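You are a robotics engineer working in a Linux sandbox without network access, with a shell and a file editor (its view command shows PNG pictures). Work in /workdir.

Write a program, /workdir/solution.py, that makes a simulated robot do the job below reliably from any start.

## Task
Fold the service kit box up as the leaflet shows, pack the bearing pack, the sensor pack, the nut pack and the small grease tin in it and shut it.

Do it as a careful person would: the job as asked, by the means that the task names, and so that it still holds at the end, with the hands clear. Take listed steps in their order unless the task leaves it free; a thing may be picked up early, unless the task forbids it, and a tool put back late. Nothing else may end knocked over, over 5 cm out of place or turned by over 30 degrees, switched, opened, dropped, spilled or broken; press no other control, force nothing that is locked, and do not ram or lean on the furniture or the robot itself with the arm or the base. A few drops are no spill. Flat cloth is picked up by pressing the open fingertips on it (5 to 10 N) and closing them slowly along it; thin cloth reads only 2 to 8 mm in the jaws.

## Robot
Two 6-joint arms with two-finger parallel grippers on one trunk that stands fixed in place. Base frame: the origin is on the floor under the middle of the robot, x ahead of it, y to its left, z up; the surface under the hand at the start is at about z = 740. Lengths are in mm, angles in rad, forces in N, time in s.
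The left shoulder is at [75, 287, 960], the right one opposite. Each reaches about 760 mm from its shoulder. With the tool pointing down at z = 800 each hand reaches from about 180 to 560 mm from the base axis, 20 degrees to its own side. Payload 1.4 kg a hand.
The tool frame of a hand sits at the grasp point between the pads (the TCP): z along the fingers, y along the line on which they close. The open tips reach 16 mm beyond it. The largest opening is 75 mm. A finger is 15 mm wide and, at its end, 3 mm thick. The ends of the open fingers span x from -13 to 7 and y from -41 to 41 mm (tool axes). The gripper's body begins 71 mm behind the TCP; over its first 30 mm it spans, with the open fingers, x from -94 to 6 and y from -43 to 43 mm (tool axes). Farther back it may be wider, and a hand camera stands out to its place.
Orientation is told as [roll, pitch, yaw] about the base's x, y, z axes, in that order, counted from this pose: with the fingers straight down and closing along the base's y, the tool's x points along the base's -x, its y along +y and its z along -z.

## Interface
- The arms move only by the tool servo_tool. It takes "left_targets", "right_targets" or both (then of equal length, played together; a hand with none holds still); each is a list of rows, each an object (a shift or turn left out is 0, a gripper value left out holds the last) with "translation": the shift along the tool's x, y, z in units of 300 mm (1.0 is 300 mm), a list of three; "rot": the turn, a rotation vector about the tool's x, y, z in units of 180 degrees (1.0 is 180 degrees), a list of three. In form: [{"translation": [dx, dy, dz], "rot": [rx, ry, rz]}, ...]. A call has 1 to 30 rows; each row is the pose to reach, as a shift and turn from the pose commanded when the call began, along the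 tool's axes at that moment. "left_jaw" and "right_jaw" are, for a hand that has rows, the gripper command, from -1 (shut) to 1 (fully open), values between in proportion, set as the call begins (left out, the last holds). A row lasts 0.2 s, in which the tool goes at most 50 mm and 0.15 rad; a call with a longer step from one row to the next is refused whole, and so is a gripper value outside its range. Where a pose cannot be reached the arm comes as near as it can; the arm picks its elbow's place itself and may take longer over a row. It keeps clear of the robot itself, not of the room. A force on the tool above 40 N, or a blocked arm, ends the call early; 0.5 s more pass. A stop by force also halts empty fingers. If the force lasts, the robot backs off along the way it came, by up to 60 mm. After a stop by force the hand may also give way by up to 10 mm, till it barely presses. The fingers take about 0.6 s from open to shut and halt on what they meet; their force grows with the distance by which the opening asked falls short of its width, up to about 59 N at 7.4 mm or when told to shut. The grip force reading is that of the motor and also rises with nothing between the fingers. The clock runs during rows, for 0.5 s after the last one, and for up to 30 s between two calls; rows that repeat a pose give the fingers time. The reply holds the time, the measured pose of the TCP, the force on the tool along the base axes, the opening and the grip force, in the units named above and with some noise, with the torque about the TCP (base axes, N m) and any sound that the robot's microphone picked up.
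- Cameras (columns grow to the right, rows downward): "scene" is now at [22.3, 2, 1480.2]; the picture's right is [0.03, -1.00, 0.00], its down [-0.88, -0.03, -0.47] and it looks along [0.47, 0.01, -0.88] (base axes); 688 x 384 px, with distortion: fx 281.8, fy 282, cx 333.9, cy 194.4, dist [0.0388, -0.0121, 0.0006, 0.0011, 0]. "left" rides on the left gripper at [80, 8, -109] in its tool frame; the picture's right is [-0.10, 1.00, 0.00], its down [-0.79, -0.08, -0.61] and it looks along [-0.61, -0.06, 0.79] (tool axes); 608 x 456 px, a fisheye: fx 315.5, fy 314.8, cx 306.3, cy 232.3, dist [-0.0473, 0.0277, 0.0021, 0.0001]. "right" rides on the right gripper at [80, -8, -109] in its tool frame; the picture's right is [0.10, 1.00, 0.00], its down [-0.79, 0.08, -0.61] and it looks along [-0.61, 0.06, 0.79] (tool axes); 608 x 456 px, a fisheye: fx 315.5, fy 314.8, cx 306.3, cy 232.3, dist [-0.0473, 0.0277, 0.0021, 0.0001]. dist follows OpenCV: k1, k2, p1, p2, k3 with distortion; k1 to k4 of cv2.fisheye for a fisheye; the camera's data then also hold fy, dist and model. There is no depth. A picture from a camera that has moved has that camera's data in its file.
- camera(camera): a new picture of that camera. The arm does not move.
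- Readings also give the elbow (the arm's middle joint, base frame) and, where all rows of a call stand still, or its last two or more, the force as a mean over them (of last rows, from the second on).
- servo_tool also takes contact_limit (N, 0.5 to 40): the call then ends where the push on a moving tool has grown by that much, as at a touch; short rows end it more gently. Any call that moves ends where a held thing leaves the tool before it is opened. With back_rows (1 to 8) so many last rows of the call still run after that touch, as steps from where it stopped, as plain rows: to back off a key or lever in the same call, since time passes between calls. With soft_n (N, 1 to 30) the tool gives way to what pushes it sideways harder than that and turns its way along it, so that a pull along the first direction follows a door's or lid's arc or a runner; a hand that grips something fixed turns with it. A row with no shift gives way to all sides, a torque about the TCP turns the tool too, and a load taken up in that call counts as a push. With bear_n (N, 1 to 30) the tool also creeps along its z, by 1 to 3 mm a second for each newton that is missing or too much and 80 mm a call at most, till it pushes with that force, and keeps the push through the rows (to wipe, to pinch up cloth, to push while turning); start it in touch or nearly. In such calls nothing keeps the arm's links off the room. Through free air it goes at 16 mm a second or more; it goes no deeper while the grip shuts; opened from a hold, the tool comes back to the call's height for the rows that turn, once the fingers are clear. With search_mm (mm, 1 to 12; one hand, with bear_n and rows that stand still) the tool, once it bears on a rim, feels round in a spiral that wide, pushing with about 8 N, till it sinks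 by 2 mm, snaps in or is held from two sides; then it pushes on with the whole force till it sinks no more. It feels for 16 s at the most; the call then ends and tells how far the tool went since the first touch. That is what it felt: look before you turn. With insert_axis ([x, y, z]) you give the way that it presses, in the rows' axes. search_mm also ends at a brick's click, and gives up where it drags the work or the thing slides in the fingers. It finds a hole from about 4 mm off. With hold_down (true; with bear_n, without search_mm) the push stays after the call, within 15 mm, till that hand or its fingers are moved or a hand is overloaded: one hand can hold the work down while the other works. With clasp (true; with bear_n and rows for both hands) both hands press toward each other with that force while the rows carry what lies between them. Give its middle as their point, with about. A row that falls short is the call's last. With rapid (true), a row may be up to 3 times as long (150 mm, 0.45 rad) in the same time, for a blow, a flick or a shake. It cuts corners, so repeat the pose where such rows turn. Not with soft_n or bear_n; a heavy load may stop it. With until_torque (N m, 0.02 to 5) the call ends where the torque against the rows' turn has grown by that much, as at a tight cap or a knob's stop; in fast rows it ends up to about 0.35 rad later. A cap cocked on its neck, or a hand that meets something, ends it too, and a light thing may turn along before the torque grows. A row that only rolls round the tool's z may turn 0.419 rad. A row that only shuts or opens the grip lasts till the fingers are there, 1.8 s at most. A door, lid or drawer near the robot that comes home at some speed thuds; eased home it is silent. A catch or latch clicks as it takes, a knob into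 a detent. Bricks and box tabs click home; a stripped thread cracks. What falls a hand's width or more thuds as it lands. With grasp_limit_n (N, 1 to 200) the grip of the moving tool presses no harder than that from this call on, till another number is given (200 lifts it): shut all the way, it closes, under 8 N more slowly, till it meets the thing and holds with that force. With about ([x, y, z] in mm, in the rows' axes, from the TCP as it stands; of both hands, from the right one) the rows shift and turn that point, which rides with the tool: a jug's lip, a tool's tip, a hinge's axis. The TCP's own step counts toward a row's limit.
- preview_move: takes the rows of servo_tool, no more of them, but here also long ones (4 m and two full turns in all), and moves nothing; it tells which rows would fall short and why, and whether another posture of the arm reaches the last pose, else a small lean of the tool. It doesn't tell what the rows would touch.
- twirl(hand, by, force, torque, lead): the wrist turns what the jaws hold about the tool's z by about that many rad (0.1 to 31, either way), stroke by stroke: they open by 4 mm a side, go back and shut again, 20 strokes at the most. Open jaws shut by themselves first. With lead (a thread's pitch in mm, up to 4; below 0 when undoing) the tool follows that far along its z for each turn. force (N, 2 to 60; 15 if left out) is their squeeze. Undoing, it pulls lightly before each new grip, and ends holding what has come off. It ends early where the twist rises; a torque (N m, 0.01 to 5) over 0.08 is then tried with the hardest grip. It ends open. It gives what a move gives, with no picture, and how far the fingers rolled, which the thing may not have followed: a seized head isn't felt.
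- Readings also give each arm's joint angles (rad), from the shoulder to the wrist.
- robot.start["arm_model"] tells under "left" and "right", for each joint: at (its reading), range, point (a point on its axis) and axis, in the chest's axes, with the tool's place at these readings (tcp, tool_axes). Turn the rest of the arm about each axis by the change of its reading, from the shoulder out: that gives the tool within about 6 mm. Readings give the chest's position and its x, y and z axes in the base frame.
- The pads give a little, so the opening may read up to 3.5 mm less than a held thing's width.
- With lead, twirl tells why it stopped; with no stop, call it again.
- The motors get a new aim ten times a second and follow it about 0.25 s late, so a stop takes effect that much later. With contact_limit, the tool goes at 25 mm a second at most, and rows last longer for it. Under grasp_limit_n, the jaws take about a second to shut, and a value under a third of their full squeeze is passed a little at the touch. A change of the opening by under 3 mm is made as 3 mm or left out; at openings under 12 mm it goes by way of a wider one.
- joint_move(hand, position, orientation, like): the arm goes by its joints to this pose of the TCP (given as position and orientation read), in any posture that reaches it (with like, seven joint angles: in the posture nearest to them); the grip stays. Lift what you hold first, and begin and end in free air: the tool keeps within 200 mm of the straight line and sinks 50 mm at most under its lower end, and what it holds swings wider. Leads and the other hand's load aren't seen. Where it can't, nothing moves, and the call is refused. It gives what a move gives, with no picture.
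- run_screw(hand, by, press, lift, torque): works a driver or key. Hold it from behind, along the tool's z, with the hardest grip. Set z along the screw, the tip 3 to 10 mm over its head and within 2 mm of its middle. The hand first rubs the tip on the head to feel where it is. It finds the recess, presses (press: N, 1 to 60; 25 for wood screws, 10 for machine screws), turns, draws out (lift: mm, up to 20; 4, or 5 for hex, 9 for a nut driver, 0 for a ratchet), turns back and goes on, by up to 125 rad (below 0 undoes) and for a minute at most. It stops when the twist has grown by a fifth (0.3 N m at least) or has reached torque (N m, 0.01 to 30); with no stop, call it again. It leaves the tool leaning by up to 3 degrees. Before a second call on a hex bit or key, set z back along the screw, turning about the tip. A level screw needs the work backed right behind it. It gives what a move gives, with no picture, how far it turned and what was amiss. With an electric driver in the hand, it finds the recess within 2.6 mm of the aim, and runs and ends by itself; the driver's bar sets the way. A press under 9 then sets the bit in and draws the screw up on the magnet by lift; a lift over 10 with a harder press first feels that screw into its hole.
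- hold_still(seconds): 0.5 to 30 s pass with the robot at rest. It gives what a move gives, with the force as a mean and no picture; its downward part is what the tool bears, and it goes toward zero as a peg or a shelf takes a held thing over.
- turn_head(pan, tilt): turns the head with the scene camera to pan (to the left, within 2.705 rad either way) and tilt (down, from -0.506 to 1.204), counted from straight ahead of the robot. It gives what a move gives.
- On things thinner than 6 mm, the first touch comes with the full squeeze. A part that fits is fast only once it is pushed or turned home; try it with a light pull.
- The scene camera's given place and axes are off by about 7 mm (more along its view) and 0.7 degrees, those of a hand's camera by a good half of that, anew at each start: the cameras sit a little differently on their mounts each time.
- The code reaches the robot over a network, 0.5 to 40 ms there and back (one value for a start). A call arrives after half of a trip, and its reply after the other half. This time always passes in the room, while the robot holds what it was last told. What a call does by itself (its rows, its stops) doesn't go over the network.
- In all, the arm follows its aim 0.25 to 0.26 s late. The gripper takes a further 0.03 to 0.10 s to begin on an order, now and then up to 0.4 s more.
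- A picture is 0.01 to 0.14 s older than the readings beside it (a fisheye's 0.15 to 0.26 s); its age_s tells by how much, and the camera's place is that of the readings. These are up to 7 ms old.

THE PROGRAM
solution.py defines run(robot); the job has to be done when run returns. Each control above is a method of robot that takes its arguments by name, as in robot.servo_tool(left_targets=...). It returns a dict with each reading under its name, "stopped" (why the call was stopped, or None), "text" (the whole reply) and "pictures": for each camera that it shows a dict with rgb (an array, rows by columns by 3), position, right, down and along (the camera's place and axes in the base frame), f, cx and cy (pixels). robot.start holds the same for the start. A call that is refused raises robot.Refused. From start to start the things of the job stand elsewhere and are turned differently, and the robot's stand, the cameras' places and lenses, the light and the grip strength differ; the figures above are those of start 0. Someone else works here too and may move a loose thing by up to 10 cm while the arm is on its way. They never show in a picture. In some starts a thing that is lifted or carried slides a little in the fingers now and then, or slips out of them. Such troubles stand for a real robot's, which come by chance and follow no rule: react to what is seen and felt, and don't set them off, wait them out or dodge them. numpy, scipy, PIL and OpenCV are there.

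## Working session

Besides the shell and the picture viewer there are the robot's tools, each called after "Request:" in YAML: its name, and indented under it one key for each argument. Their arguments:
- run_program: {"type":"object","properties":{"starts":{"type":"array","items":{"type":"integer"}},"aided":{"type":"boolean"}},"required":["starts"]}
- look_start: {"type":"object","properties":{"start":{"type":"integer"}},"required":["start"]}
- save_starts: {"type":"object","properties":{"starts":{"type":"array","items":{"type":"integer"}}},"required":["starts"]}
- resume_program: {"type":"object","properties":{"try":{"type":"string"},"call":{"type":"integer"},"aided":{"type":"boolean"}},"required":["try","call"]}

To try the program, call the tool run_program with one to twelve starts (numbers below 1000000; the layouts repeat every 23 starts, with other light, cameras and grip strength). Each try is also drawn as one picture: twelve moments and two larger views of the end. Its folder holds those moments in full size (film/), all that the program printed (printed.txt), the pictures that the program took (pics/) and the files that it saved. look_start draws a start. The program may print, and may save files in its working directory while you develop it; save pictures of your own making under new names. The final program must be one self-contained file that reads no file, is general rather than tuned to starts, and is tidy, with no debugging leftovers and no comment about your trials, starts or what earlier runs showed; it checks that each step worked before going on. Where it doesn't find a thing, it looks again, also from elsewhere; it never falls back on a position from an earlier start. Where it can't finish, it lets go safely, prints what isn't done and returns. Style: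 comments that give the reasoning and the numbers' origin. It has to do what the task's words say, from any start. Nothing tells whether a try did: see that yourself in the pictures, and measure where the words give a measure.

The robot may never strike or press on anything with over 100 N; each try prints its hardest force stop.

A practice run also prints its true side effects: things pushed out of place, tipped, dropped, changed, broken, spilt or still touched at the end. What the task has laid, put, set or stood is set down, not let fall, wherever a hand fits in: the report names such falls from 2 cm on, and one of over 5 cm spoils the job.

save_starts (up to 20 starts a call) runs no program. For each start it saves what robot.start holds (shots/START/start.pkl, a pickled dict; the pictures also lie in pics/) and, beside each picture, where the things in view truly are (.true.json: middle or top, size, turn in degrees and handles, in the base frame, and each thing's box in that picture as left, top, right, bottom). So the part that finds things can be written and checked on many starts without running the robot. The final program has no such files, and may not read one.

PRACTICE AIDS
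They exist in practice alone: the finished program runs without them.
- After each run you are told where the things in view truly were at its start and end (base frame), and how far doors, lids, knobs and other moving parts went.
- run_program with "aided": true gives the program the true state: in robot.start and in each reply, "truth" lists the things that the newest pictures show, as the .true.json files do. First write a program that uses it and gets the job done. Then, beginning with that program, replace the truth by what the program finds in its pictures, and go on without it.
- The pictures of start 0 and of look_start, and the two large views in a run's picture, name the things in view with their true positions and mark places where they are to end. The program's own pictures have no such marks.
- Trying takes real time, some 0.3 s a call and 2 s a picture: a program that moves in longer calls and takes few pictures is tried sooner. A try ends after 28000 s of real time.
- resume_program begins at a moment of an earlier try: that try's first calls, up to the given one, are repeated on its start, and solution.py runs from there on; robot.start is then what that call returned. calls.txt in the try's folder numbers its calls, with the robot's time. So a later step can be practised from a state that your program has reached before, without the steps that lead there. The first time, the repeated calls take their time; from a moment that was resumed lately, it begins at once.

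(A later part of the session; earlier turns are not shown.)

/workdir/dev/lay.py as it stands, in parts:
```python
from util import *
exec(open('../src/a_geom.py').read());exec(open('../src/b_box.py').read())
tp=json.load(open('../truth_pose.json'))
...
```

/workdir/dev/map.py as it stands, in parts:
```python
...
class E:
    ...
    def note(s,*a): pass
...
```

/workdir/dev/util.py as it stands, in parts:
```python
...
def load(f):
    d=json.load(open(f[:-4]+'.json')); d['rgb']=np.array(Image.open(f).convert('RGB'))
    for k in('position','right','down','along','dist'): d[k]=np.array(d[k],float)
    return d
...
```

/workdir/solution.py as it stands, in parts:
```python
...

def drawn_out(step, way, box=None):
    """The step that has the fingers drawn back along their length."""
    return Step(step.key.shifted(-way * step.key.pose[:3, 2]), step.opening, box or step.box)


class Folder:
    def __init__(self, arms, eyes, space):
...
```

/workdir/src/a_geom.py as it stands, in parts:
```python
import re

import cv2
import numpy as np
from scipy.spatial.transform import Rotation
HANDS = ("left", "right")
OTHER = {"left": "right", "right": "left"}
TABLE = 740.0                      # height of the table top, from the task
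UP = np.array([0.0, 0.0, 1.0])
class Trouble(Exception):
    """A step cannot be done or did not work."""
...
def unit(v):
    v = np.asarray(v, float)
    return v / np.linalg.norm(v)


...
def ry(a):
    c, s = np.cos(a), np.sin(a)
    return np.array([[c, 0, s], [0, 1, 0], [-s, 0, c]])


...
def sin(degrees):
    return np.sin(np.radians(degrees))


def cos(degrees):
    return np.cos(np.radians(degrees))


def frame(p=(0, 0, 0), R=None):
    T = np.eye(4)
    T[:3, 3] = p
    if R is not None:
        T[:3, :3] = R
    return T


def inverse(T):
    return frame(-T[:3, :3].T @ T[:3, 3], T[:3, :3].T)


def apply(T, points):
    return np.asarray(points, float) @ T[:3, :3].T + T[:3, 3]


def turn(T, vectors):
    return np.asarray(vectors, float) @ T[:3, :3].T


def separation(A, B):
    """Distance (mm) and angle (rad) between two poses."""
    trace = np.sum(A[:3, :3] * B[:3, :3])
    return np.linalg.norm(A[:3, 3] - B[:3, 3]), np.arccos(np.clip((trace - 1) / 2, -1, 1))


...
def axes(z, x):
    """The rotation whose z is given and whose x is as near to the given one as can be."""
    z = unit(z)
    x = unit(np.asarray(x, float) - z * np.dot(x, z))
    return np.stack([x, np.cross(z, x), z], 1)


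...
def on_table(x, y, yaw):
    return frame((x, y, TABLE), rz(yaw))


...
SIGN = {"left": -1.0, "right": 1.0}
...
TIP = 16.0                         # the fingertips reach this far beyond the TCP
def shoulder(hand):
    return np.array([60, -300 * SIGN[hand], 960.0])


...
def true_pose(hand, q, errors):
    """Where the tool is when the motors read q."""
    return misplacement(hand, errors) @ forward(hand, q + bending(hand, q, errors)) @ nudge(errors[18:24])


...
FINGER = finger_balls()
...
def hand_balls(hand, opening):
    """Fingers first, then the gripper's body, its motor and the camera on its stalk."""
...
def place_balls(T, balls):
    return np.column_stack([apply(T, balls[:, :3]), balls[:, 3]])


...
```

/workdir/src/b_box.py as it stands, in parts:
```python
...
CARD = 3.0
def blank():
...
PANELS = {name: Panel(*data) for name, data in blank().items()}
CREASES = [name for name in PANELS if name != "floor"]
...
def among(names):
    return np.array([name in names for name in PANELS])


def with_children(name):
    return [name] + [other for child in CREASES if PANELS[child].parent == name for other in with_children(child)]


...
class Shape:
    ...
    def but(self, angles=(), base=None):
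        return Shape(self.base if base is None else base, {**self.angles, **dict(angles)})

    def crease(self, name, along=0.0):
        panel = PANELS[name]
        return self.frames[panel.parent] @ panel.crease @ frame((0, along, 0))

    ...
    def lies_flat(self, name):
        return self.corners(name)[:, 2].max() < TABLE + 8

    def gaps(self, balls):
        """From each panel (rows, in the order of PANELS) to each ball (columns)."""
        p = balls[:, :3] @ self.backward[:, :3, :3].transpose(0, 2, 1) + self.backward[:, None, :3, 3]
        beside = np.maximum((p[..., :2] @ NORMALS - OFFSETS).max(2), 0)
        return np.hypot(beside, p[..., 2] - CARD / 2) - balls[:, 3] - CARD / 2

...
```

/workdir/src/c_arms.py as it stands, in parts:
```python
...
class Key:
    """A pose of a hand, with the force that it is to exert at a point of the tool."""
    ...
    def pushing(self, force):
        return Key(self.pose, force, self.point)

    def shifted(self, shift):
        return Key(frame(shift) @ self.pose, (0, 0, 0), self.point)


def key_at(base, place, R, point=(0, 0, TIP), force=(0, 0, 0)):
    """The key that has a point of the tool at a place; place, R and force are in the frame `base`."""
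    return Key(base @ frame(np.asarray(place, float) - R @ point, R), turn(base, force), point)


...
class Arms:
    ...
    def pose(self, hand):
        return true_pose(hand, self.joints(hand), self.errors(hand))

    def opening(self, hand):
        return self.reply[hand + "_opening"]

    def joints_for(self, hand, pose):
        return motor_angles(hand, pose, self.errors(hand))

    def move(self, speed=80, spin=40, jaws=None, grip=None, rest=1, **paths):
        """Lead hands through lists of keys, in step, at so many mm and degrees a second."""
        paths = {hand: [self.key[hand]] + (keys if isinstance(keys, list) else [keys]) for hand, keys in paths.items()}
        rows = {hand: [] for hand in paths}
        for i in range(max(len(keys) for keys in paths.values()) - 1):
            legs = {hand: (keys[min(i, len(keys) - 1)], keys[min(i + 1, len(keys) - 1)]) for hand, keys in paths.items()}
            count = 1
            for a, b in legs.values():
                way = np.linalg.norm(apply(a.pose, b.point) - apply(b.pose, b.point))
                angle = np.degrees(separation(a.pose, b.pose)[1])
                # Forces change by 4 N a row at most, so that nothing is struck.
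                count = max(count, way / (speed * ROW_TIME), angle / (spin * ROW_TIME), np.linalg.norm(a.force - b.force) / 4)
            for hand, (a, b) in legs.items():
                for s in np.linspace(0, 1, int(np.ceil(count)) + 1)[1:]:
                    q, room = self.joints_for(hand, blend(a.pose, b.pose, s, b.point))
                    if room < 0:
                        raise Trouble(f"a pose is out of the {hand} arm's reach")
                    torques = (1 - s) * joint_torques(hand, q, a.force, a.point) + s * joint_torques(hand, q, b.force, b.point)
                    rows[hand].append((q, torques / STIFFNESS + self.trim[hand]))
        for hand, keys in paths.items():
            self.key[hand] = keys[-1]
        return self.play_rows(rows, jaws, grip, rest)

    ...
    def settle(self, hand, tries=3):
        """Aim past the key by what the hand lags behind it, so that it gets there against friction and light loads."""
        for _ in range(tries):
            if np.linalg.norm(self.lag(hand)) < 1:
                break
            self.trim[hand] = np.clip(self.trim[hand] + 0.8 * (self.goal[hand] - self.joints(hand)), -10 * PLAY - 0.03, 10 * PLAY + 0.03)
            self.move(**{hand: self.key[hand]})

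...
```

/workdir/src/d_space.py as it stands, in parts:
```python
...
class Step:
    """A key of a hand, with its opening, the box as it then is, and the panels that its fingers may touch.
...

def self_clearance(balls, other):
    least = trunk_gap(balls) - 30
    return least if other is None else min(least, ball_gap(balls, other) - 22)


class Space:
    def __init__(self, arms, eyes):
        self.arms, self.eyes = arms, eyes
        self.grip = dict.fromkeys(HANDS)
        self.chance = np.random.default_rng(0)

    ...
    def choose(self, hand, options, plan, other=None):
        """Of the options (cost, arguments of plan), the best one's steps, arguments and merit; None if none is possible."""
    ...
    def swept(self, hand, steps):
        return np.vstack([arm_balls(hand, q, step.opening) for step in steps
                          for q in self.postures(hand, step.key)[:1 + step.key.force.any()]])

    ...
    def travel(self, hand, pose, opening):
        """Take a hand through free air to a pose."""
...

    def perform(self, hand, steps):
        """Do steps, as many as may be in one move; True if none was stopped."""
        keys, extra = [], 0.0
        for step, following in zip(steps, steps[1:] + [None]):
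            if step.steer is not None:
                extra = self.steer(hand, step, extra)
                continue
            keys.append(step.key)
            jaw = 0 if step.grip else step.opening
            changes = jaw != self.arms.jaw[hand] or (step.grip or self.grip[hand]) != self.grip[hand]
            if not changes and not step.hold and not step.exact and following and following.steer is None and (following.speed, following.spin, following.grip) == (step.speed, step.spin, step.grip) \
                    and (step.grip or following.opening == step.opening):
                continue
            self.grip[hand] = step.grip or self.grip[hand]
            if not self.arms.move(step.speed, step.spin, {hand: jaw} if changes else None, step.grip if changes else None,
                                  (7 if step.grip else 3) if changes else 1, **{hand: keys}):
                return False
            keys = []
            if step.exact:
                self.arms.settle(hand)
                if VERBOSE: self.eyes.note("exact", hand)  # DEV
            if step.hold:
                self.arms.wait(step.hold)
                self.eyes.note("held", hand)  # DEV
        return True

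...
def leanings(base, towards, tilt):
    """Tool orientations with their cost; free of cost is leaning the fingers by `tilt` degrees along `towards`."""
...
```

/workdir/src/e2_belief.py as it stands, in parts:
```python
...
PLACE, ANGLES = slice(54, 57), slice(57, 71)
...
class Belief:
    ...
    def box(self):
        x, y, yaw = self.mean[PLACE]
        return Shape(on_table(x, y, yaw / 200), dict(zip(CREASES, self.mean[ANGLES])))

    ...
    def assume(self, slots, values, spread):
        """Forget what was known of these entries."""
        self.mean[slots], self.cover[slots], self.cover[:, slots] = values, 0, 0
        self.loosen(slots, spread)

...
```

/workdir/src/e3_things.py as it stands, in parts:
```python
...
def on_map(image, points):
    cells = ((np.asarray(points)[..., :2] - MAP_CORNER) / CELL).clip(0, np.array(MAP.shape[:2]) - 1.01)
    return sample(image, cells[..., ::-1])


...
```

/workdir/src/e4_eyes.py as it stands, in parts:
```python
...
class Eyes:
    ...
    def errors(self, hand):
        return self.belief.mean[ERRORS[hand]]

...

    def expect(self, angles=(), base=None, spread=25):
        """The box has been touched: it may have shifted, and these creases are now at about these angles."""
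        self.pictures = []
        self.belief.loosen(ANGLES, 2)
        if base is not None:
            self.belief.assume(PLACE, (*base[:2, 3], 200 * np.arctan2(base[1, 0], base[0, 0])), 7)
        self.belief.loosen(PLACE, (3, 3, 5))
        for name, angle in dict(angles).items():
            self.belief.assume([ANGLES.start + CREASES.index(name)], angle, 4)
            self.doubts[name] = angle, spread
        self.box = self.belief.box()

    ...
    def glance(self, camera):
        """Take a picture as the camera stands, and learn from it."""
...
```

View /workdir/pics/m.png

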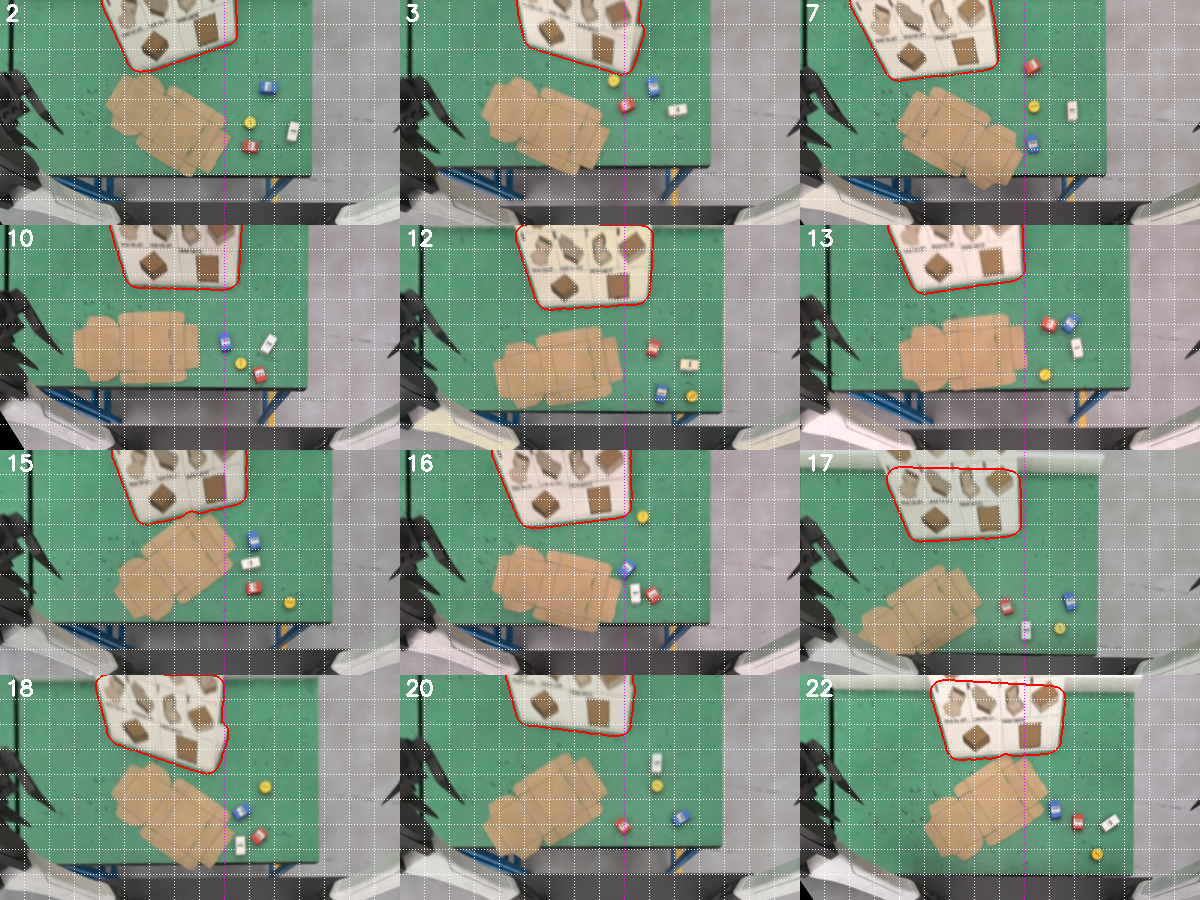

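```bash
cd /workdir; cp -r src keep/src_062; pkill -f map.py; cat > src/f_fold.py <<'EOF'


# ---------------------------------------------------------------- the ways to fold

TORQUE = 1.25                      # N mm that a mm of crease resists with while it is being folded
SET = 0.58                         # the share of a fold that stays once it has been held for some seconds

# Where a hand may hold the blank down: panel, cost (the nearer to the floor the better), place in the flat blank.
HOLDING_SPOTS = [(name, cost, (x, y)) for name, cost, y in (("floor", 0, -35), ("floor", 0, 35), ("front", 2, -102), ("back", 2, 102),
                                                            ("inner", 6, -158), ("lid", 6, 170)) for x in (0, -50, 50)]
LID_SPOTS = [("lid", cost, (x, y)) for cost, y in ((0, 190), (3, 160)) for x in (0, -40, 40)]


def crease_length(name):
    panel = PANELS[name]
    p = apply(inverse(panel.crease), np.column_stack([panel.outline, np.zeros(len(panel.outline))]))
    return np.ptp(p[p[:, 0] < 0.5, 1])


def across(elevation, sign, lean=0):
    """In a crease's frame: fingers that point at the crease from this elevation and close across it."""
    return axes((-cos(elevation), 0, -sin(elevation)), (0, sign, 0)) @ ry(np.radians(lean))


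def against(key, way, box, names, opening=0):
    """Shift a key along `way` to where its fingers just touch these panels, coming from that way."""
    balls = place_balls(key.pose, hand_balls("left", opening)[:2 * len(FINGER)])
    shift = 60.0
    for _ in range(12):
        gap = box.gaps(balls + np.append(way * shift, 0))[among(names)].min()
        shift -= gap
        if gap < 0.3 or shift < -10:
            break
    return key.shifted(way * shift)


def flank_slope(R, outward):
    """By how many degrees the flank of the shut fingers that faces against `outward` looks upward."""
    near, far = (turn(frame(R=R), [(x, y, z) for x in (6, back) for y in (-thick, thick)]) for z, thick, back in ((16, 3, -6), (0, 5.3, -18)))
    run = (far @ outward).min() - (near @ outward).min()
    return np.degrees(np.arctan2(run, 16 * -R[2, 2]))


def polar(radius, angle):
    """A vector in a crease's frame."""
    return np.array([radius * cos(angle), 0, radius * sin(angle)])


def stages(start, end, step):
    return np.linspace(start, end, int(abs(end - start) / step) + 2)


def push(box, name, along, R, effort=1.0, finger=0.0):
    """Fingers that push a panel round a level crease: by its edge while it is low, later on its face."""
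    C, family = box.crease(name, along), [name] if name.startswith("side") else with_children(name)
    corners = apply(inverse(C), np.vstack([box.corners(other) for other in family if other == name or box.angles[other] < 50])) * (1, 0, 1)
    edge = turn(C, corners[np.linalg.norm(corners, axis=1).argmax()])
    span, out = np.linalg.norm(edge), unit(edge)
    normal, level = np.cross(C[:3, 1], out), np.cross(C[:3, 1], UP)
    rise = np.degrees(np.arctan2(out[2], out @ level)) % 360
    face = np.clip((rise - 60) / 30, 0, 1)
    radius = span - face * np.clip(0.3 * span, 17, 45)
    tip = C[:3, 3] + radius * out + (1 - face) * 17 * R[:, 2]
    tip[2] = max(tip[2], TABLE + 4)
    key = against(key_at(np.eye(4), tip, R, (0, finger, TIP)), level if rise < 90 else normal, box, family, 2 * abs(finger))
    # Friction lifts the edge only while the fingers also push toward the crease.
    slant = np.clip(rise + flank_slope(R, level) + 15, 28, 90)
    lift = TORQUE * crease_length(name) / radius
    force = -effort * lift * normal - (1 - face) * max(lift * cos(slant) / sin(slant), 6 * cos(rise)) * out
    return Step(key.pushing(force), 2 * abs(finger), box, with_children(name) + ["table"], speed=25 if span < 120 else 45,
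                steer=-normal if effort else None)


def push_plan(box, name, top, along, R, finger=0.0):
    start = box.angles[name]
    steps = [push(box.but({name: angle}), name, along, R, float(angle > start), finger) for angle in stages(start, top, 15)]
    beside = Step(steps[0].key.shifted(17 * box.crease(name)[:3, 0]), steps[0].opening, box, ["table"])
    touch = Step(steps[0].key.pushing((0, 0, 0)), steps[0].opening, box, steps[0].touching, speed=25)
    return [drawn_out(beside, 50), beside, touch] + steps


class Work:
    """An operation on the box.

    Its options are pairs of a cost and the arguments of one way to plan it. `places` are where the box may be
    put for it, the best first: y and yaw (degrees) at which the arms' reach and joint limits allow it.
    """
    spots, places = HOLDING_SPOTS, []

    def __init__(self, name, *places):
        self.name, self.places = name, places

    def __str__(self):
        return f"{type(self).__name__.lower()} of the {self.name}"

    def holds(self, eyes, box, steps, hand):
        """The options of the hand that holds the box down meanwhile, and the steps that it has to leave room for."""
        boxes = [step.box for step in steps[::max(len(steps) // 3, 1)] + steps[-1:]]
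        return [(cost + extra, (spot, R, boxes)) for name, extra, spot in self.spots
                if all(later.lies_flat(name) for later in boxes) and on_map(eyes.from_edge, apply(box.base, [(*spot, 0)]))[0] > 20
                for cost, R in leanings(np.eye(4), (0.5, SIGN[hand], 0), 30)], steps[::2] + steps[-1:]

    def hold_plan(self, box, spot, R, boxes):
        """Shut fingertips pressing on a panel that lies on the table."""
        key = key_at(box.base, (*spot, CARD + 1), box.base[:3, :3].T @ R, force=(0, 0, -20))
        flat = [name for name in PANELS if boxes[0].lies_flat(name)] + ["table"]
        return ([Step(key.shifted(-65 * R[:, 2]), 0, box)] + [Step(key.shifted(z * UP), 0, box, flat) for z in (6, 2, -2)] +
                [Step(key, 0, later, flat) for later in boxes])

    def act(self, space, hand, steps):
        return space.perform(hand, steps)


class Pinch(Work):
    """Lift a panel that lies flat: one fingertip presses beside its crease, the other pinches its edge."""
    spots = None

    def length(self):
        return PANELS[self.name].length + (PANELS["inner"].length if self.name == "top" else 0)

    def options(self, eyes, box):
        reach, options = crease_length(self.name) / 2 - 30, []
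        for along in (0, -reach, reach):
            crease, edge, beyond = on_map(eyes.from_edge, apply(box.crease(self.name, along), [(x, 0, 0) for x in (-5, self.length(), self.length() + 12)]))
            # The outer fingertip must not catch on the table's edge: it stands on the table, or the card overhangs.
            risk = 3 * max(8 - max(beyond, -edge), 0)
            options += [(abs(along) / 30 + risk + abs(lean) + (38 - top) * 1.5, (along, sign, lean, top)) for sign in (1, -1)
                        for lean in (0, -15, 15, -30, 30) for top in (38, 33, 28, 23) if crease > 10]
        return options

    def plan(self, box, along, sign, lean, top):
        name = self.name
        C, start = box.crease(name, along), box.angles[name] + (box.angles["inner"] if name == "top" else 0)
        corner = -6 * np.sign(lean)
        lead = max(start, 0) + 4.5           # by this the panel is ahead of the line between the fingertips
        span = self.length() * cos(lead)
        weight = 26 if start < 8 else 20
        touching = ["table", PANELS[name].parent] + with_children(name)

        def step(z, tilt, opening, press=0, inward=0.0, **manner):
            inward *= np.clip((35 - tilt) / 20, 0, 1) * (1 if start < 8 else 0.6)
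            key = key_at(C, (-5, 0, z), across(90 + tilt, sign, lean), (corner, -sign * opening / 2, TIP), (-inward * press, 0, -press))
            return Step(key, opening, box.but({name: tilt + lead}), touching, **manner)

        wide = span + 14
        steps = [step(40, -4.5, wide), step(7, -4.5, wide), step(0, -4.5, wide, 1, speed=12), step(0, -4.5, wide, weight, speed=12),
                 step(0, -4.5, wide, weight, 0.31, speed=12), step(0, -4.5, span + 2, weight, 0.31, grip=11)]
        steps += [step(0, tilt, span + 1, weight, 0.31, grip=11, spin=5) for tilt in np.linspace(-4.5, top, 4)[1:]]
        steps[-1].hold = 8
        steps += [Step(steps[-1].key.pushing((0, 0, -press)), 75, steps[-1].box, touching) for press in (10, 0)]
        return steps + [drawn_out(steps[-1], 50, box)]

    def outcome(self, box):
        return {"inner" if self.name == "top" else self.name: (15, 10)}


class Sweep(Work):
    """Push a panel whose edge is off the table so far past its place that it stays there when it springs back."""
    TOPS = {"side": 130, "front": 90, "wing": 152, "back": 90}

    def __init__(self, name, *places):
        super().__init__(name, *places)
        self.top, self.spots = self.TOPS[name.rstrip("+-")], LID_SPOTS if name.startswith("wing") else HOLDING_SPOTS

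    def options(self, eyes, box):
        reach = crease_length(self.name) / 2 - 25
        outward = box.crease(self.name)[:3, 0]
        return [(cost + abs(along) / 30 + max(-flank_slope(R, outward), 0), (along, R))
                for along in (0, -reach, reach) for cost, R in leanings(np.eye(4), -outward, 15)]

    def plan(self, box, along, R):
        steps = push_plan(box, self.name, self.top, along, R)
        steps[-1].hold = 10
        # The way back ends where the panel no longer follows.
        steps += [Step(step.key.pushing((0, 0, 0)), 0, step.box, step.touching) for step in steps[-2:2:-1]
                  if step.box.angles[self.name] > SET * self.top - 15]
        return steps + [drawn_out(steps[-1], 55)]

    def outcome(self, box):
        return {"front": {"front": (42, 15), "inner": (27, 8)}, "back": {"back": (33, 12), "lid": (13, 8)}}.get(
            self.name, {self.name: (0.62 * self.top, 25)})


class Twist(Work):
    """Fingers that reach down along an ear's upright crease, hold the ear by its faces and turn it in."""

    def options(self, eyes, box):
        return [(abs(lean) / 2 + 2 * (150 - top) + i, (top, sign, lean, upright))
                for sign in (1, -1) for lean in (0, -12, 12, -24, 24) for top in (150, 142, 134) for i, upright in enumerate((90, 80, 100))]

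    def plan(self, box, top, sign, lean, upright):
        name, side = self.name, PANELS[self.name].parent
        start, held = box.angles[name], box.but({side: upright})
        down, radius = -np.sign(box.crease(name)[2, 1]), PANELS[name].length - (9 if sign > 0 else 16)

        def step(shape, angle, opening, **manner):
            R = held.crease(name, fold=angle)[:3, :3] @ axes((0, down, 0), (sign, 0, 0)) @ ry(np.radians(lean))
            key = key_at(np.eye(4), apply(shape.crease(name, fold=angle), (radius, down * 4, 0)), R)
            return Step(key, opening, shape.but({name: angle}), [name], **manner)

        wide = 30 + abs(upright - box.angles[side]) / 2
        steps = [step(box, start, wide), step(held, start, wide)] + [step(held, angle, 3, grip=40) for angle in stages(start, top, 25)]
        steps[-1].hold = 12
        rest = min(SET * top, 90)
        steps += [step(held, rest, 3, grip=40), step(box, rest, 3, grip=40), step(box, rest, 24)]
        return [drawn_out(steps[0], 45)] + steps + [drawn_out(steps[-1], 45)]

    def outcome(self, box):
        return {self.name: (84, 25)}


class Roll(Work):
    """Open fingers astride the front wall: the leading one rolls the inner wall over, the other backs the front."""

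    def options(self, eyes, box):
        return [(abs(along - 40) / 2, (along, sign)) for along in (40, 30, 50) for sign in (1, -1)]

    def plan(self, box, along, sign):
        start, top, inner = (box.angles[name] for name in ("front", "top", "inner"))
        C, family = box.crease("front", sign * along), with_children("front")
        touching, wide = family + ["front ear+", "front ear-"], 52

        def on_wall(front, top, over):
            """The spot on the inner wall that the leading fingertip keeps to."""
            return (polar(PANELS["front"].length, front) + polar(PANELS["top"].length, front + top) + polar(34, front + over) +
                    polar(CARD / 2, front + over - 90))

        def step(front, top, over, force, tilt=36, opening=wide):
            key = key_at(C, on_wall(front, top, over), across(90 - tilt, sign), (0, -sign * opening / 2, TIP), force)
            return Step(key, opening, box.but({"front": front, "top": top, "inner": over - top}), touching, speed=25)

        steps = []
        for angle in np.linspace(start, 90, 3):
            steps.append(step(angle, top, top + inner, polar(2.2 * (angle - start) / (90 - start + 1), angle + 90)))
            steps[-1].key = against(steps[-1].key, C[:3, 0], steps[-1].box, family, wide).pushing(steps[-1].key.force)
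        steps = [Step(steps[0].key.shifted(turn(C, shift)), wide, box) for shift in ((30, 0, 40), (10, 0, 0))] + steps
        steps += [step(90, 12, over, polar(3.5, 180 + over)) for over in np.linspace(top + inner, 90, 4)[1:]]
        backing = np.array([CARD / 2, 0, 22])
        for top, over, press, squeeze in ((12, 100, 12, 0), (15, 120, 16, 4), (25, 140, 14, 7), (45, 160, 12, 8), (60, 180, 12, 9)):
            line = on_wall(90, top, over) - backing
            tilt = np.clip(np.degrees(np.arctan2(line[2], -line[0])) - (over - 100) / 10, -5, 36)
            steps.append(step(90, top, over, (0, 0, -press), tilt, np.linalg.norm(line)))
            steps[-1].opening -= squeeze
        done = steps[-1].box.but({"top": 90, "inner": 90, "side+": 90, "side-": 90})

        def seat(lean, height, press, opening=10, grip=8):
            key = key_at(C, (-3.4, 0, height), across(90, sign, lean), (-6, 0, TIP))
            return Step(Key(key.pose, (0, 0, -press), (-85, 0, -71)), opening, done, touching + ["body", "side+", "side-"], speed=20, grip=grip)

        steps += [seat(0, 19, 0), seat(12, 9, 5), seat(24, 9, 10), seat(26, 9, 20), seat(20, 9, 0), seat(20, 9, 0, 26, None)]
        return steps + [seat(0, 75, 0, 26, None)]

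    def act(self, space, hand, steps):
        arms, clicks = space.arms, space.arms.clicks
        if space.perform(hand, steps[:-3]):
            for press in (25, 29, 33, 37, 41):
                if arms.clicks >= clicks + 2 or not arms.move(rest=4, **{hand: steps[-4].key.pushing((0, 0, -press))}):
                    break
                space.eyes.note(f"seat {press}", hand)  # DEV
        self.locked = arms.clicks > clicks
        return space.perform(hand, steps[-3:])

    def outcome(self, box):
        if not self.locked:
            return {"front": (55, 20), "top": (30, 10), "inner": (70, 25)}
        return {"front": (90, 0), "top": (80, 0), "inner": (100, 0), **{name + end: (90, 0) for name in ("side", "front ear") for end in "+-"}}


class Bend(Work):
    """Fingers that hold the flap by its faces and turn it; the lid leans back as far as the wrist needs."""

    def options(self, eyes, box):
        return [((118 - top) * 2 + (50 - low) / 4 + abs(lean) / 3 + abs(along - 30) / 10, (top, low, along * sign, sign, lean))
                for top in (118, 110) for low in (45, 30, 15, 2) for along in (30, 0, 50) for sign in (1, -1) for lean in (0, -15, 15, -30)]

    def plan(self, box, top, low, along, sign, lean):
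        back, start = box.angles["back"], box.angles["flap"]

        def step(share, angle, opening, **manner):
            shape = box.but({"back": back + share * min(low - back, 0), "flap": angle})
            key = key_at(shape.crease("flap", along, angle), (14, 0, 0), across(0, sign, lean))
            return Step(key, opening, shape, ["flap", "lid"], **manner)

        steps = [step(0, start, 30)] + [step(share, start + share * (top - start), 3, grip=45) for share in np.linspace(0, 1, 6)]
        steps[-1].hold = 12
        steps += [step(0.6, SET * top, 3, grip=45), step(0.6, SET * top, 26)]
        return [drawn_out(steps[0], 50)] + steps + [drawn_out(steps[-1], 50)]

    def outcome(self, box):
        return {"back": (box.angles["back"] - 7, 6), "flap": (67, 15)}


def way_to(box, goal, share=1.0):
    """The box on its way to a place. It turns with its long lid on the robot's side, away from the leaflet."""
    start, end = (np.array([*T[:2, 3], (np.arctan2(T[1, 0], T[0, 0]) + np.pi / 2) % (2 * np.pi) - np.pi / 2]) for T in (box.base, goal))
    count = int(share * np.linalg.norm((end - start) * (1, 1, 200)) / 40) + 2
    return [box.but(base=on_table(*place)) for place in np.linspace(start, start + share * (end - start), count)]


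class Drag(Work):
    """Fingers that take a standing wall by its faces and slide the box to a place, or a part of the way."""
    spots = None

    def __init__(self, goal):
        super().__init__("box")
        self.goal = goal

    def options(self, eyes, box):
        return [(60 * (1 - share) + abs(lean) / 3 + abs(along) / 15, (name, along, sign, lean, share))
                for name in ("side-", "side+") if box.angles[name] > 55 for along in (0, -40, 40) for sign in (1, -1)
                for lean in (0, -15, 15, -30, 30) for share in (1, 0.6, 0.3)]

    def plan(self, box, name, along, sign, lean, share):
        # Leant inward a little, a loose wall keeps the floor on the table.
        angle = box.angles[name]
        held = angle if box.angles["front"] > 80 else angle + 5

        def step(shape, angle, opening, lift=0, **manner):
            key = key_at(shape.crease(name, along, angle), (PANELS[name].length - 22, 0, 0), across(0, sign, lean))
            return Step(key.shifted(lift * UP), opening, shape, [name], **manner)

        way = way_to(box, self.goal, share)
        steps = [step(box, angle, 34), step(box, angle, 3, grip=25)] + [step(shape, held, 3, 2, grip=25, spin=20) for shape in way]
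        steps += [step(way[-1], angle, 3, grip=25, spin=20, exact=True), step(way[-1], angle, 26)]
        return [drawn_out(steps[0], 50)] + steps + [drawn_out(steps[-1], 50)]

    def outcome(self, box):
        return {}


class Shut(Work):
    """Open fingers: the leading one pushes the lid over, and the other comes to stand behind the back wall."""
    LATE = 8                       # so many of its last steps come after the other hand has left the front wall

    def options(self, eyes, box):
        return [(abs(lean) / 3, (sign, lean)) for sign in (1, -1) for lean in (0, -12, 12, -24, 24)]

    def plan(self, box, sign, lean):
        upright, half = box.but({"back": 90}), 35
        C = box.crease("back")

        def tilted(tilt):
            return C[:3, :3] @ across(90 - tilt, sign, lean)

        def step(angle, tilt=None, press=0.0):
            shape = upright.but({"lid": angle, "flap": box.angles["flap"] if angle < 66 else 100})
            lid = shape.crease("lid", fold=angle)
            point, radius = (-6 * np.sign(lean), -sign * half, TIP), 55
            if tilt is None:
                # The rear fingertip stays 2 mm behind the wall and 18 mm under the hinge.
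                rear = apply(inverse(lid), apply(shape.crease("lid"), (-18, 0, -CARD / 2 - 2)))
                radius = rear[0] + np.sqrt(4 * half ** 2 - (rear[2] + CARD / 2) ** 2)
                tilt = 90 - angle + np.degrees(np.arcsin((rear[2] + CARD / 2) / (2 * half)))
            key = key_at(np.eye(4), apply(lid, (radius, 0, -CARD / 2)), tilted(tilt), point, press * lid[:3, 2])
            return Step(key, 2 * half, shape, ["lid", "back"], speed=35, exact=not press)

        steps = push_plan(box, "back", 90, 0, tilted(32), -sign * half)
        steps += [push(upright.but({"lid": max(box.angles["lid"], 15)}), "lid", 0, tilted(32), 1.0, -sign * half)]
        steps += [step(30, 32), step(45, 36), step(58), step(69), step(73), step(77), step(83), step(90), step(90, press=8), step(90)]
        return steps + [drawn_out(steps[-1], 100)]

    def holds(self, eyes, box, steps, hand):
        steps = steps[:-self.LATE][-3:]
        return [(abs(lean) / 2 + abs(along) / 10 + abs(elevation - 42), (along, sign, lean, elevation, [step.box for step in steps[1:]]))
                for along in (0, -30, 30) for sign in (1, -1) for lean in (0, -15, 15) for elevation in (42, 35)], steps

    def hold_plan(self, box, along, sign, lean, elevation, boxes):
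        """Slightly open fingers astride the front wall's upper edge: one presses on its top, one backs its face."""
        C, touching, half = box.crease("front", along), with_children("front"), 5
        key = key_at(C, (2 - 2 * half * sin(elevation), 0, 53), across(elevation, sign, lean), (-6 * np.sign(lean), -sign * half, TIP))
        beside, above = (Step(key.shifted(turn(C, shift)), 2 * half, box, touching, speed=25) for shift in ((10, 0, 4), (0, 0, 3)))
        return [drawn_out(beside, 45), beside, above] + [Step(key.pushing((0, 0, -12)), 2 * half, later, touching, speed=25) for later in boxes]

    def tuck_plan(self, box, along, sign, lean):
        """Shut fingertips on the flap's face draw the lid down, and bend the flap in before it meets the front wall."""
        back, start = box.angles["back"], box.angles["flap"]
        high = 180 - back - box.angles["lid"]

        def step(slope, angle, dip, radius=30):
            shape = box.but({"back": 89, "lid": 91 - slope, "flap": angle}) if angle > start else box
            F = shape.crease("flap", along, angle)
            R = box.crease("front")[:3, :3] @ across(dip, sign, lean)
            key = against(key_at(np.eye(4), apply(F, (radius, 0, 0)), R), -F[:3, 2], shape, ["flap"])
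            return Step(key, 0, shape, ["flap", "lid"] + with_children("front"), speed=20, exact=True)

        steps = [step(high, start, 42), step(high, 85, 38), step(high, 104, 34), step(21, 104, 34), step(17, 104, 34), step(13, 102, 34, 27)]
        away = Step(steps[-1].key.shifted(turn(box.base, (0, -22, 6))), 0, steps[-1].box, ["flap"])
        return [drawn_out(steps[0], 50), drawn_out(steps[0], 10)] + steps + [away, drawn_out(away, 50)]

    def act(self, space, hand, steps):
        arms, eyes, other = space.arms, space.eyes, OTHER[hand]
        early, late = steps[:-self.LATE], steps[-self.LATE:]
        space.perform(hand, early)
        space.withdraw(other)
        eyes.expect({"back": (90, 3), "lid": (58, 6), "flap": (eyes.box.angles["flap"], 6)})
        eyes.glance(other)
        options = [(abs(lean) / 2 + abs(along) / 10, (along, sign, lean)) for along in (0, -20, 20) for sign in (1, -1) for lean in (0, -15, 15)]
        choice = space.choose(other, options, partial(self.tuck_plan, eyes.box), space.swept(hand, early[-1:] + late[:3]))
        if choice is None:
            raise Trouble("the flap cannot be reached")
        tuck = space.approach(other, self.tuck_plan, choice[1])
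        space.perform(other, tuck[:5])
        for lid, finger in zip(late[:3], tuck[5:8]):
            arms.move(20, **{hand: lid.key, other: finger.key})
            arms.settle(hand)
            arms.settle(other)
            eyes.note("in", other)  # DEV
        space.perform(hand, late[3:4])
        space.perform(other, tuck[-2:])
        eyes.expect({"lid": (83, 4), "flap": (90, 20)})
        eyes.glance(other)
        if eyes.box.angles["flap"] < 75:
            raise Trouble("the flap has missed the box")
        return space.perform(hand, late[4:])

    def outcome(self, box):
        return {"back": (89, 5), "lid": (92, 12), "flap": (88, 8)}
EOF
python3 - <<'EOF'
import re
def sub(f,a,b,c=1):
    s=open(f).read(); assert a in s,(f,a); open(f,'w').write(s.replace(a,b) if c==0 else s.replace(a,b,c))
sub('src/a_geom.py','import re\n','import re\nfrom collections import Counter\nfrom functools import partial\n')
sub('src/b_box.py','''    def crease(self, name, along=0.0):
        panel = PANELS[name]
        return self.frames[panel.parent] @ panel.crease @ frame((0, along, 0))''','''    def crease(self, name, along=0.0, fold=0.0):
        panel = PANELS[name]
        return self.frames[panel.parent] @ panel.crease @ frame((0, along, 0), ry(-np.radians(fold)))''')
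sub('src/c_arms.py','''    def move(self, speed=80''','''    def aim(self, hand):
        """The key that the hand was last led to, by what is now known of the arm's errors."""
        return Key(true_pose(hand, self.goal[hand], self.errors(hand)), self.key[hand].force, self.key[hand].point)

    def move(self, speed=80''')
sub('src/c_arms.py','paths = {hand: [self.key[hand]] + (keys','paths = {hand: [self.aim(hand)] + (keys')
sub('src/d_space.py','''def self_clearance(''','''def drawn_out(step, way, box=None):
    """The step that has the fingers drawn back along their length."""
    return Step(step.key.shifted(-way * step.key.pose[:3, 2]), step.opening, box or step.box)


def self_clearance(''')
sub('src/d_space.py','''    def perform(self, hand, steps):''','''    def approach(self, hand, plan, arguments):
        """Go to where a plan begins and look: gives its steps for the box as the hand's own camera sees it."""
        before = self.eyes.box
        first = plan(before, *arguments)[0]
        self.travel(hand, first.key.pose, first.opening)
        self.eyes.glance(hand)
        shift, angle = separation(before.base, self.eyes.box.base)
        if self.eyes.lost or shift > 15 or angle > 0.1:
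            raise Trouble("the box is not where it was")
        return plan(self.eyes.box, *arguments)

    def withdraw(self, hand, way=55):
        """Stop pressing, let go, and draw the fingers out along their length, or else upward."""
        key = self.arms.aim(hand).pushing((0, 0, 0))
        holds = self.arms.jaw[hand] < self.arms.opening(hand) - 1.5
        self.arms.move(jaws={hand: min(self.arms.opening(hand) + 16, 75)} if holds else None, rest=4 if holds else 0, **{hand: key})
        for shift in (-way * key.pose[:3, 2], way * UP, way * unit(shoulder(hand) + 300 * UP - key.pose[:3, 3])):
            if self.arms.joints_for(hand, key.shifted(shift).pose)[1] > 0.02:
                return self.arms.move(**{hand: key.shifted(shift)})

    def perform(self, hand, steps):''')
sub('src/d_space.py','''            changes = jaw != self.arms.jaw[hand] or (step.grip or self.grip[hand]) != self.grip[hand]
''','''            grip = step.grip or 200              # 200 N lifts the limit
            changes = abs(jaw - self.arms.jaw[hand]) > 1 or grip != self.grip[hand]
''')
sub('src/d_space.py','''            self.grip[hand] = step.grip or self.grip[hand]
            if not self.arms.move(step.speed, step.spin, {hand: jaw} if changes else None, step.grip if changes else None,''','''            self.grip[hand] = grip
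            if not self.arms.move(step.speed, step.spin, {hand: jaw} if changes else None, grip if changes else None,''')
sub('src/d_space.py','self.grip = dict.fromkeys(HANDS)','self.grip = dict.fromkeys(HANDS, 200)')
sub('src/e4_eyes.py','''    def expect(self, angles=(), base=None, spread=25):
        """The box has been touched: it may have shifted, and these creases are now at about these angles."""''','''    def expect(self, angles, base=None):
        """The box has been touched: it may have shifted, and these creases are now at about (angle, spread)."""''')
sub('src/e4_eyes.py','''        for name, angle in dict(angles).items():
            self.belief.assume([ANGLES.start + CREASES.index(name)], angle, 4)
            self.doubts[name] = angle, spread
''','''        for name, (angle, spread) in angles.items():
            self.belief.assume([ANGLES.start + CREASES.index(name)], angle, 4 if spread else 1)
            self.doubts.pop(name, None)
            if spread:
                self.doubts[name] = angle, spread
''')
EOF
grep -n "grasp_limit\|grip" src/c_arms.py src/d_space.py | head -30
```

```text
src/c_arms.py:72:    def move(self, speed=80, spin=40, jaws=None, grip=None, rest=1, **paths):
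src/c_arms.py:93:        return self.play_rows(rows, jaws, grip, rest)
src/c_arms.py:116:    def play_rows(self, rows, jaws, grip, rest):
src/c_arms.py:124:        extras = {} if grip is None else {"grasp_limit_n": grip}
src/d_space.py:8:    The hand gets there at `speed` (mm/s) and `spin` (degrees/s), and stays for `hold` seconds. With `grip` (N) the
src/d_space.py:13:    def __init__(self, key, opening, box, touching=(), speed=60, spin=35, grip=None, hold=0, steer=None, exact=False):
src/d_space.py:15:        self.speed, self.spin, self.grip, self.hold, self.steer, self.exact = speed, spin, grip, hold, steer, exact
src/d_space.py:31:        self.grip = dict.fromkeys(HANDS, 200)
src/d_space.py:168:            jaw = 0 if step.grip else step.opening
src/d_space.py:169:            grip = step.grip or 200              # 200 N lifts the limit
src/d_space.py:170:            changes = abs(jaw - self.arms.jaw[hand]) > 1 or grip != self.grip[hand]
src/d_space.py:171:            if not changes and not step.hold and not step.exact and following and following.steer is None and (following.speed, following.spin, following.grip) == (step.speed, step.spin, step.grip) \
src/d_space.py:172:                    and (step.grip or following.opening == step.opening):
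src/d_space.py:174:            self.grip[hand] = grip
src/d_space.py:175:            if not self.arms.move(step.speed, step.spin, {hand: jaw} if changes else None, grip if changes else None,
src/d_space.py:176:                                  (7 if step.grip else 3) if changes else 1, **{hand: keys}):
```

```bash
cd /workdir; wc -l src/*.py; grep -n "def aim\|def approach\|def withdraw\|def drawn_out\|def expect\|fold=0.0\|import partial" src/*.py; python3 - <<'EOF'
import json,numpy as np
tp=json.load(open('truth_pose.json'))
for s in range(23):
    T={}
    for c in('scene','left','right'):
        tt=json.load(open(f'shots/{s}/pics/000_{c}.true.json'));T.update({o['name']:o for o in (tt['things'] if isinstance(tt,dict) else tt)})
    print(s,' '.join(f"{n[:3]}({T[n]['centre'][0]:.0f},{T[n]['centre'][1]:.0f},{T[n].get('yaw',0):.0f}|{np.hypot(T[n]['centre'][0]-60,T[n]['centre'][1]+300):.0f})" for n in ('bearing pack','sensor pack','nut pack','small grease tin') if n in T))
print(T['nut pack'])
EOF
```

```text
  274 src/a_geom.py
  115 src/b_box.py
  161 src/c_arms.py
  232 src/d_space.py
  110 src/e1_picture.py
  189 src/e2_belief.py
   96 src/e3_things.py
  155 src/e4_eyes.py
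  417 src/f_fold.py
 1749 total
src/a_geom.py:3:from functools import partial
src/b_box.py:90:    def crease(self, name, along=0.0, fold=0.0):
src/c_arms.py:68:    def aim(self, hand):
src/d_space.py:18:def drawn_out(step, way, box=None):
src/d_space.py:140:    def approach(self, hand, plan, arguments):
src/d_space.py:151:    def withdraw(self, hand, way=55):
src/e4_eyes.py:98:    def expect(self, angles, base=None):
0 bea(307,-151,-67|288) sen(399,-339,152|341) nut(581,-71,156|569) sma(476,-195,170|429)
1 bea(422,-259,171|364) sen(522,-142,13|488) nut(259,-225,166|213) sma(281,-153,-7|265)
2 bea(637,-164,-4|593) sen(464,-260,78|406) nut(406,-94,171|403) sma(497,-92,0|484)
3 bea(651,-109,101|621) sen(559,-204,7|508) nut(579,-5,26|597) sma(674,45,93|704)
4 bea(408,-57,118|424) sen(380,-208,-178|333) nut(541,-155,-47|502) sma(259,4,-108|363)
5 bea(500,-257,83|442) sen(410,-100,93|403) nut(575,-89,-108|557) sma(340,-281,38|281)
6 bea(320,-295,-26|260) sen(506,-277,-168|447) nut(530,-92,151|514) sma(407,-209,-59|359)
7 bea(414,-43,100|437) sen(543,-199,92|493) nut(719,-43,-148|707) sma(559,-50,99|558)
8 bea(553,-95,145|534) sen(418,27,166|485) nut(289,-71,-87|324) sma(235,88,178|426)
9 bea(375,-242,27|320) sen(473,-209,-4|423) nut(573,-173,33|528) sma(635,-318,-124|575)
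10 bea(522,-9,102|546) sen(513,-180,59|469) nut(393,-145,-73|367) sma(435,-71,-180|439)
11 bea(429,-118,-113|411) sen(558,-38,165|563) nut(518,-277,-90|459) sma(265,-197,132|229)
12 bea(314,-142,-99|299) sen(428,-252,-5|371) nut(494,-110,72|474) sma(303,-262,134|246)
13 bea(600,-197,53|550) sen(499,-220,-80|446) nut(595,-112,157|567) sma(395,-93,143|394)
14 bea(577,-271,104|518) sen(519,-126,-30|491) nut(617,-90,-51|595) sma(349,-180,-100|313)
15 bea(614,-122,105|582) sen(524,-108,12|502) nut(429,-121,7|410) sma(369,-261,-106|311)
16 bea(505,-7,-131|533) sen(410,-41,94|435) nut(402,-110,-57|391) sma(707,-70,0|687)
17 bea(405,-175,107|367) sen(287,-4,92|373) nut(381,75,109|494) sma(296,-136,21|287)
18 bea(445,-81,31|443) sen(310,-74,-89|337) nut(347,-147,-134|325) sma(538,-173,74|495)
19 bea(364,-80,26|375) sen(301,28,9|407) nut(527,-42,-133|534) sma(389,-230,67|336)
20 bea(404,-221,30|353) sen(617,-125,88|584) nut(374,8,128|440) sma(528,-126,60|499)
21 bea(467,-138,98|438) sen(393,-57,-172|412) nut(622,-143,-45|584) sma(400,-294,-101|340)
22 bea(453,-120,98|432) sen(399,-337,35|341) nut(404,-210,90|356) sma(276,-286,-128|216)
{'name': 'nut pack', 'centre': [404.0, -210.0, 749.0], 'size': [40.0, 56.0, 18.0], 'yaw': 90.0, 'tilt': 0, 'foot_top_z': [740.0, 758.0], 'box': [470, 208, 505, 244]}
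```

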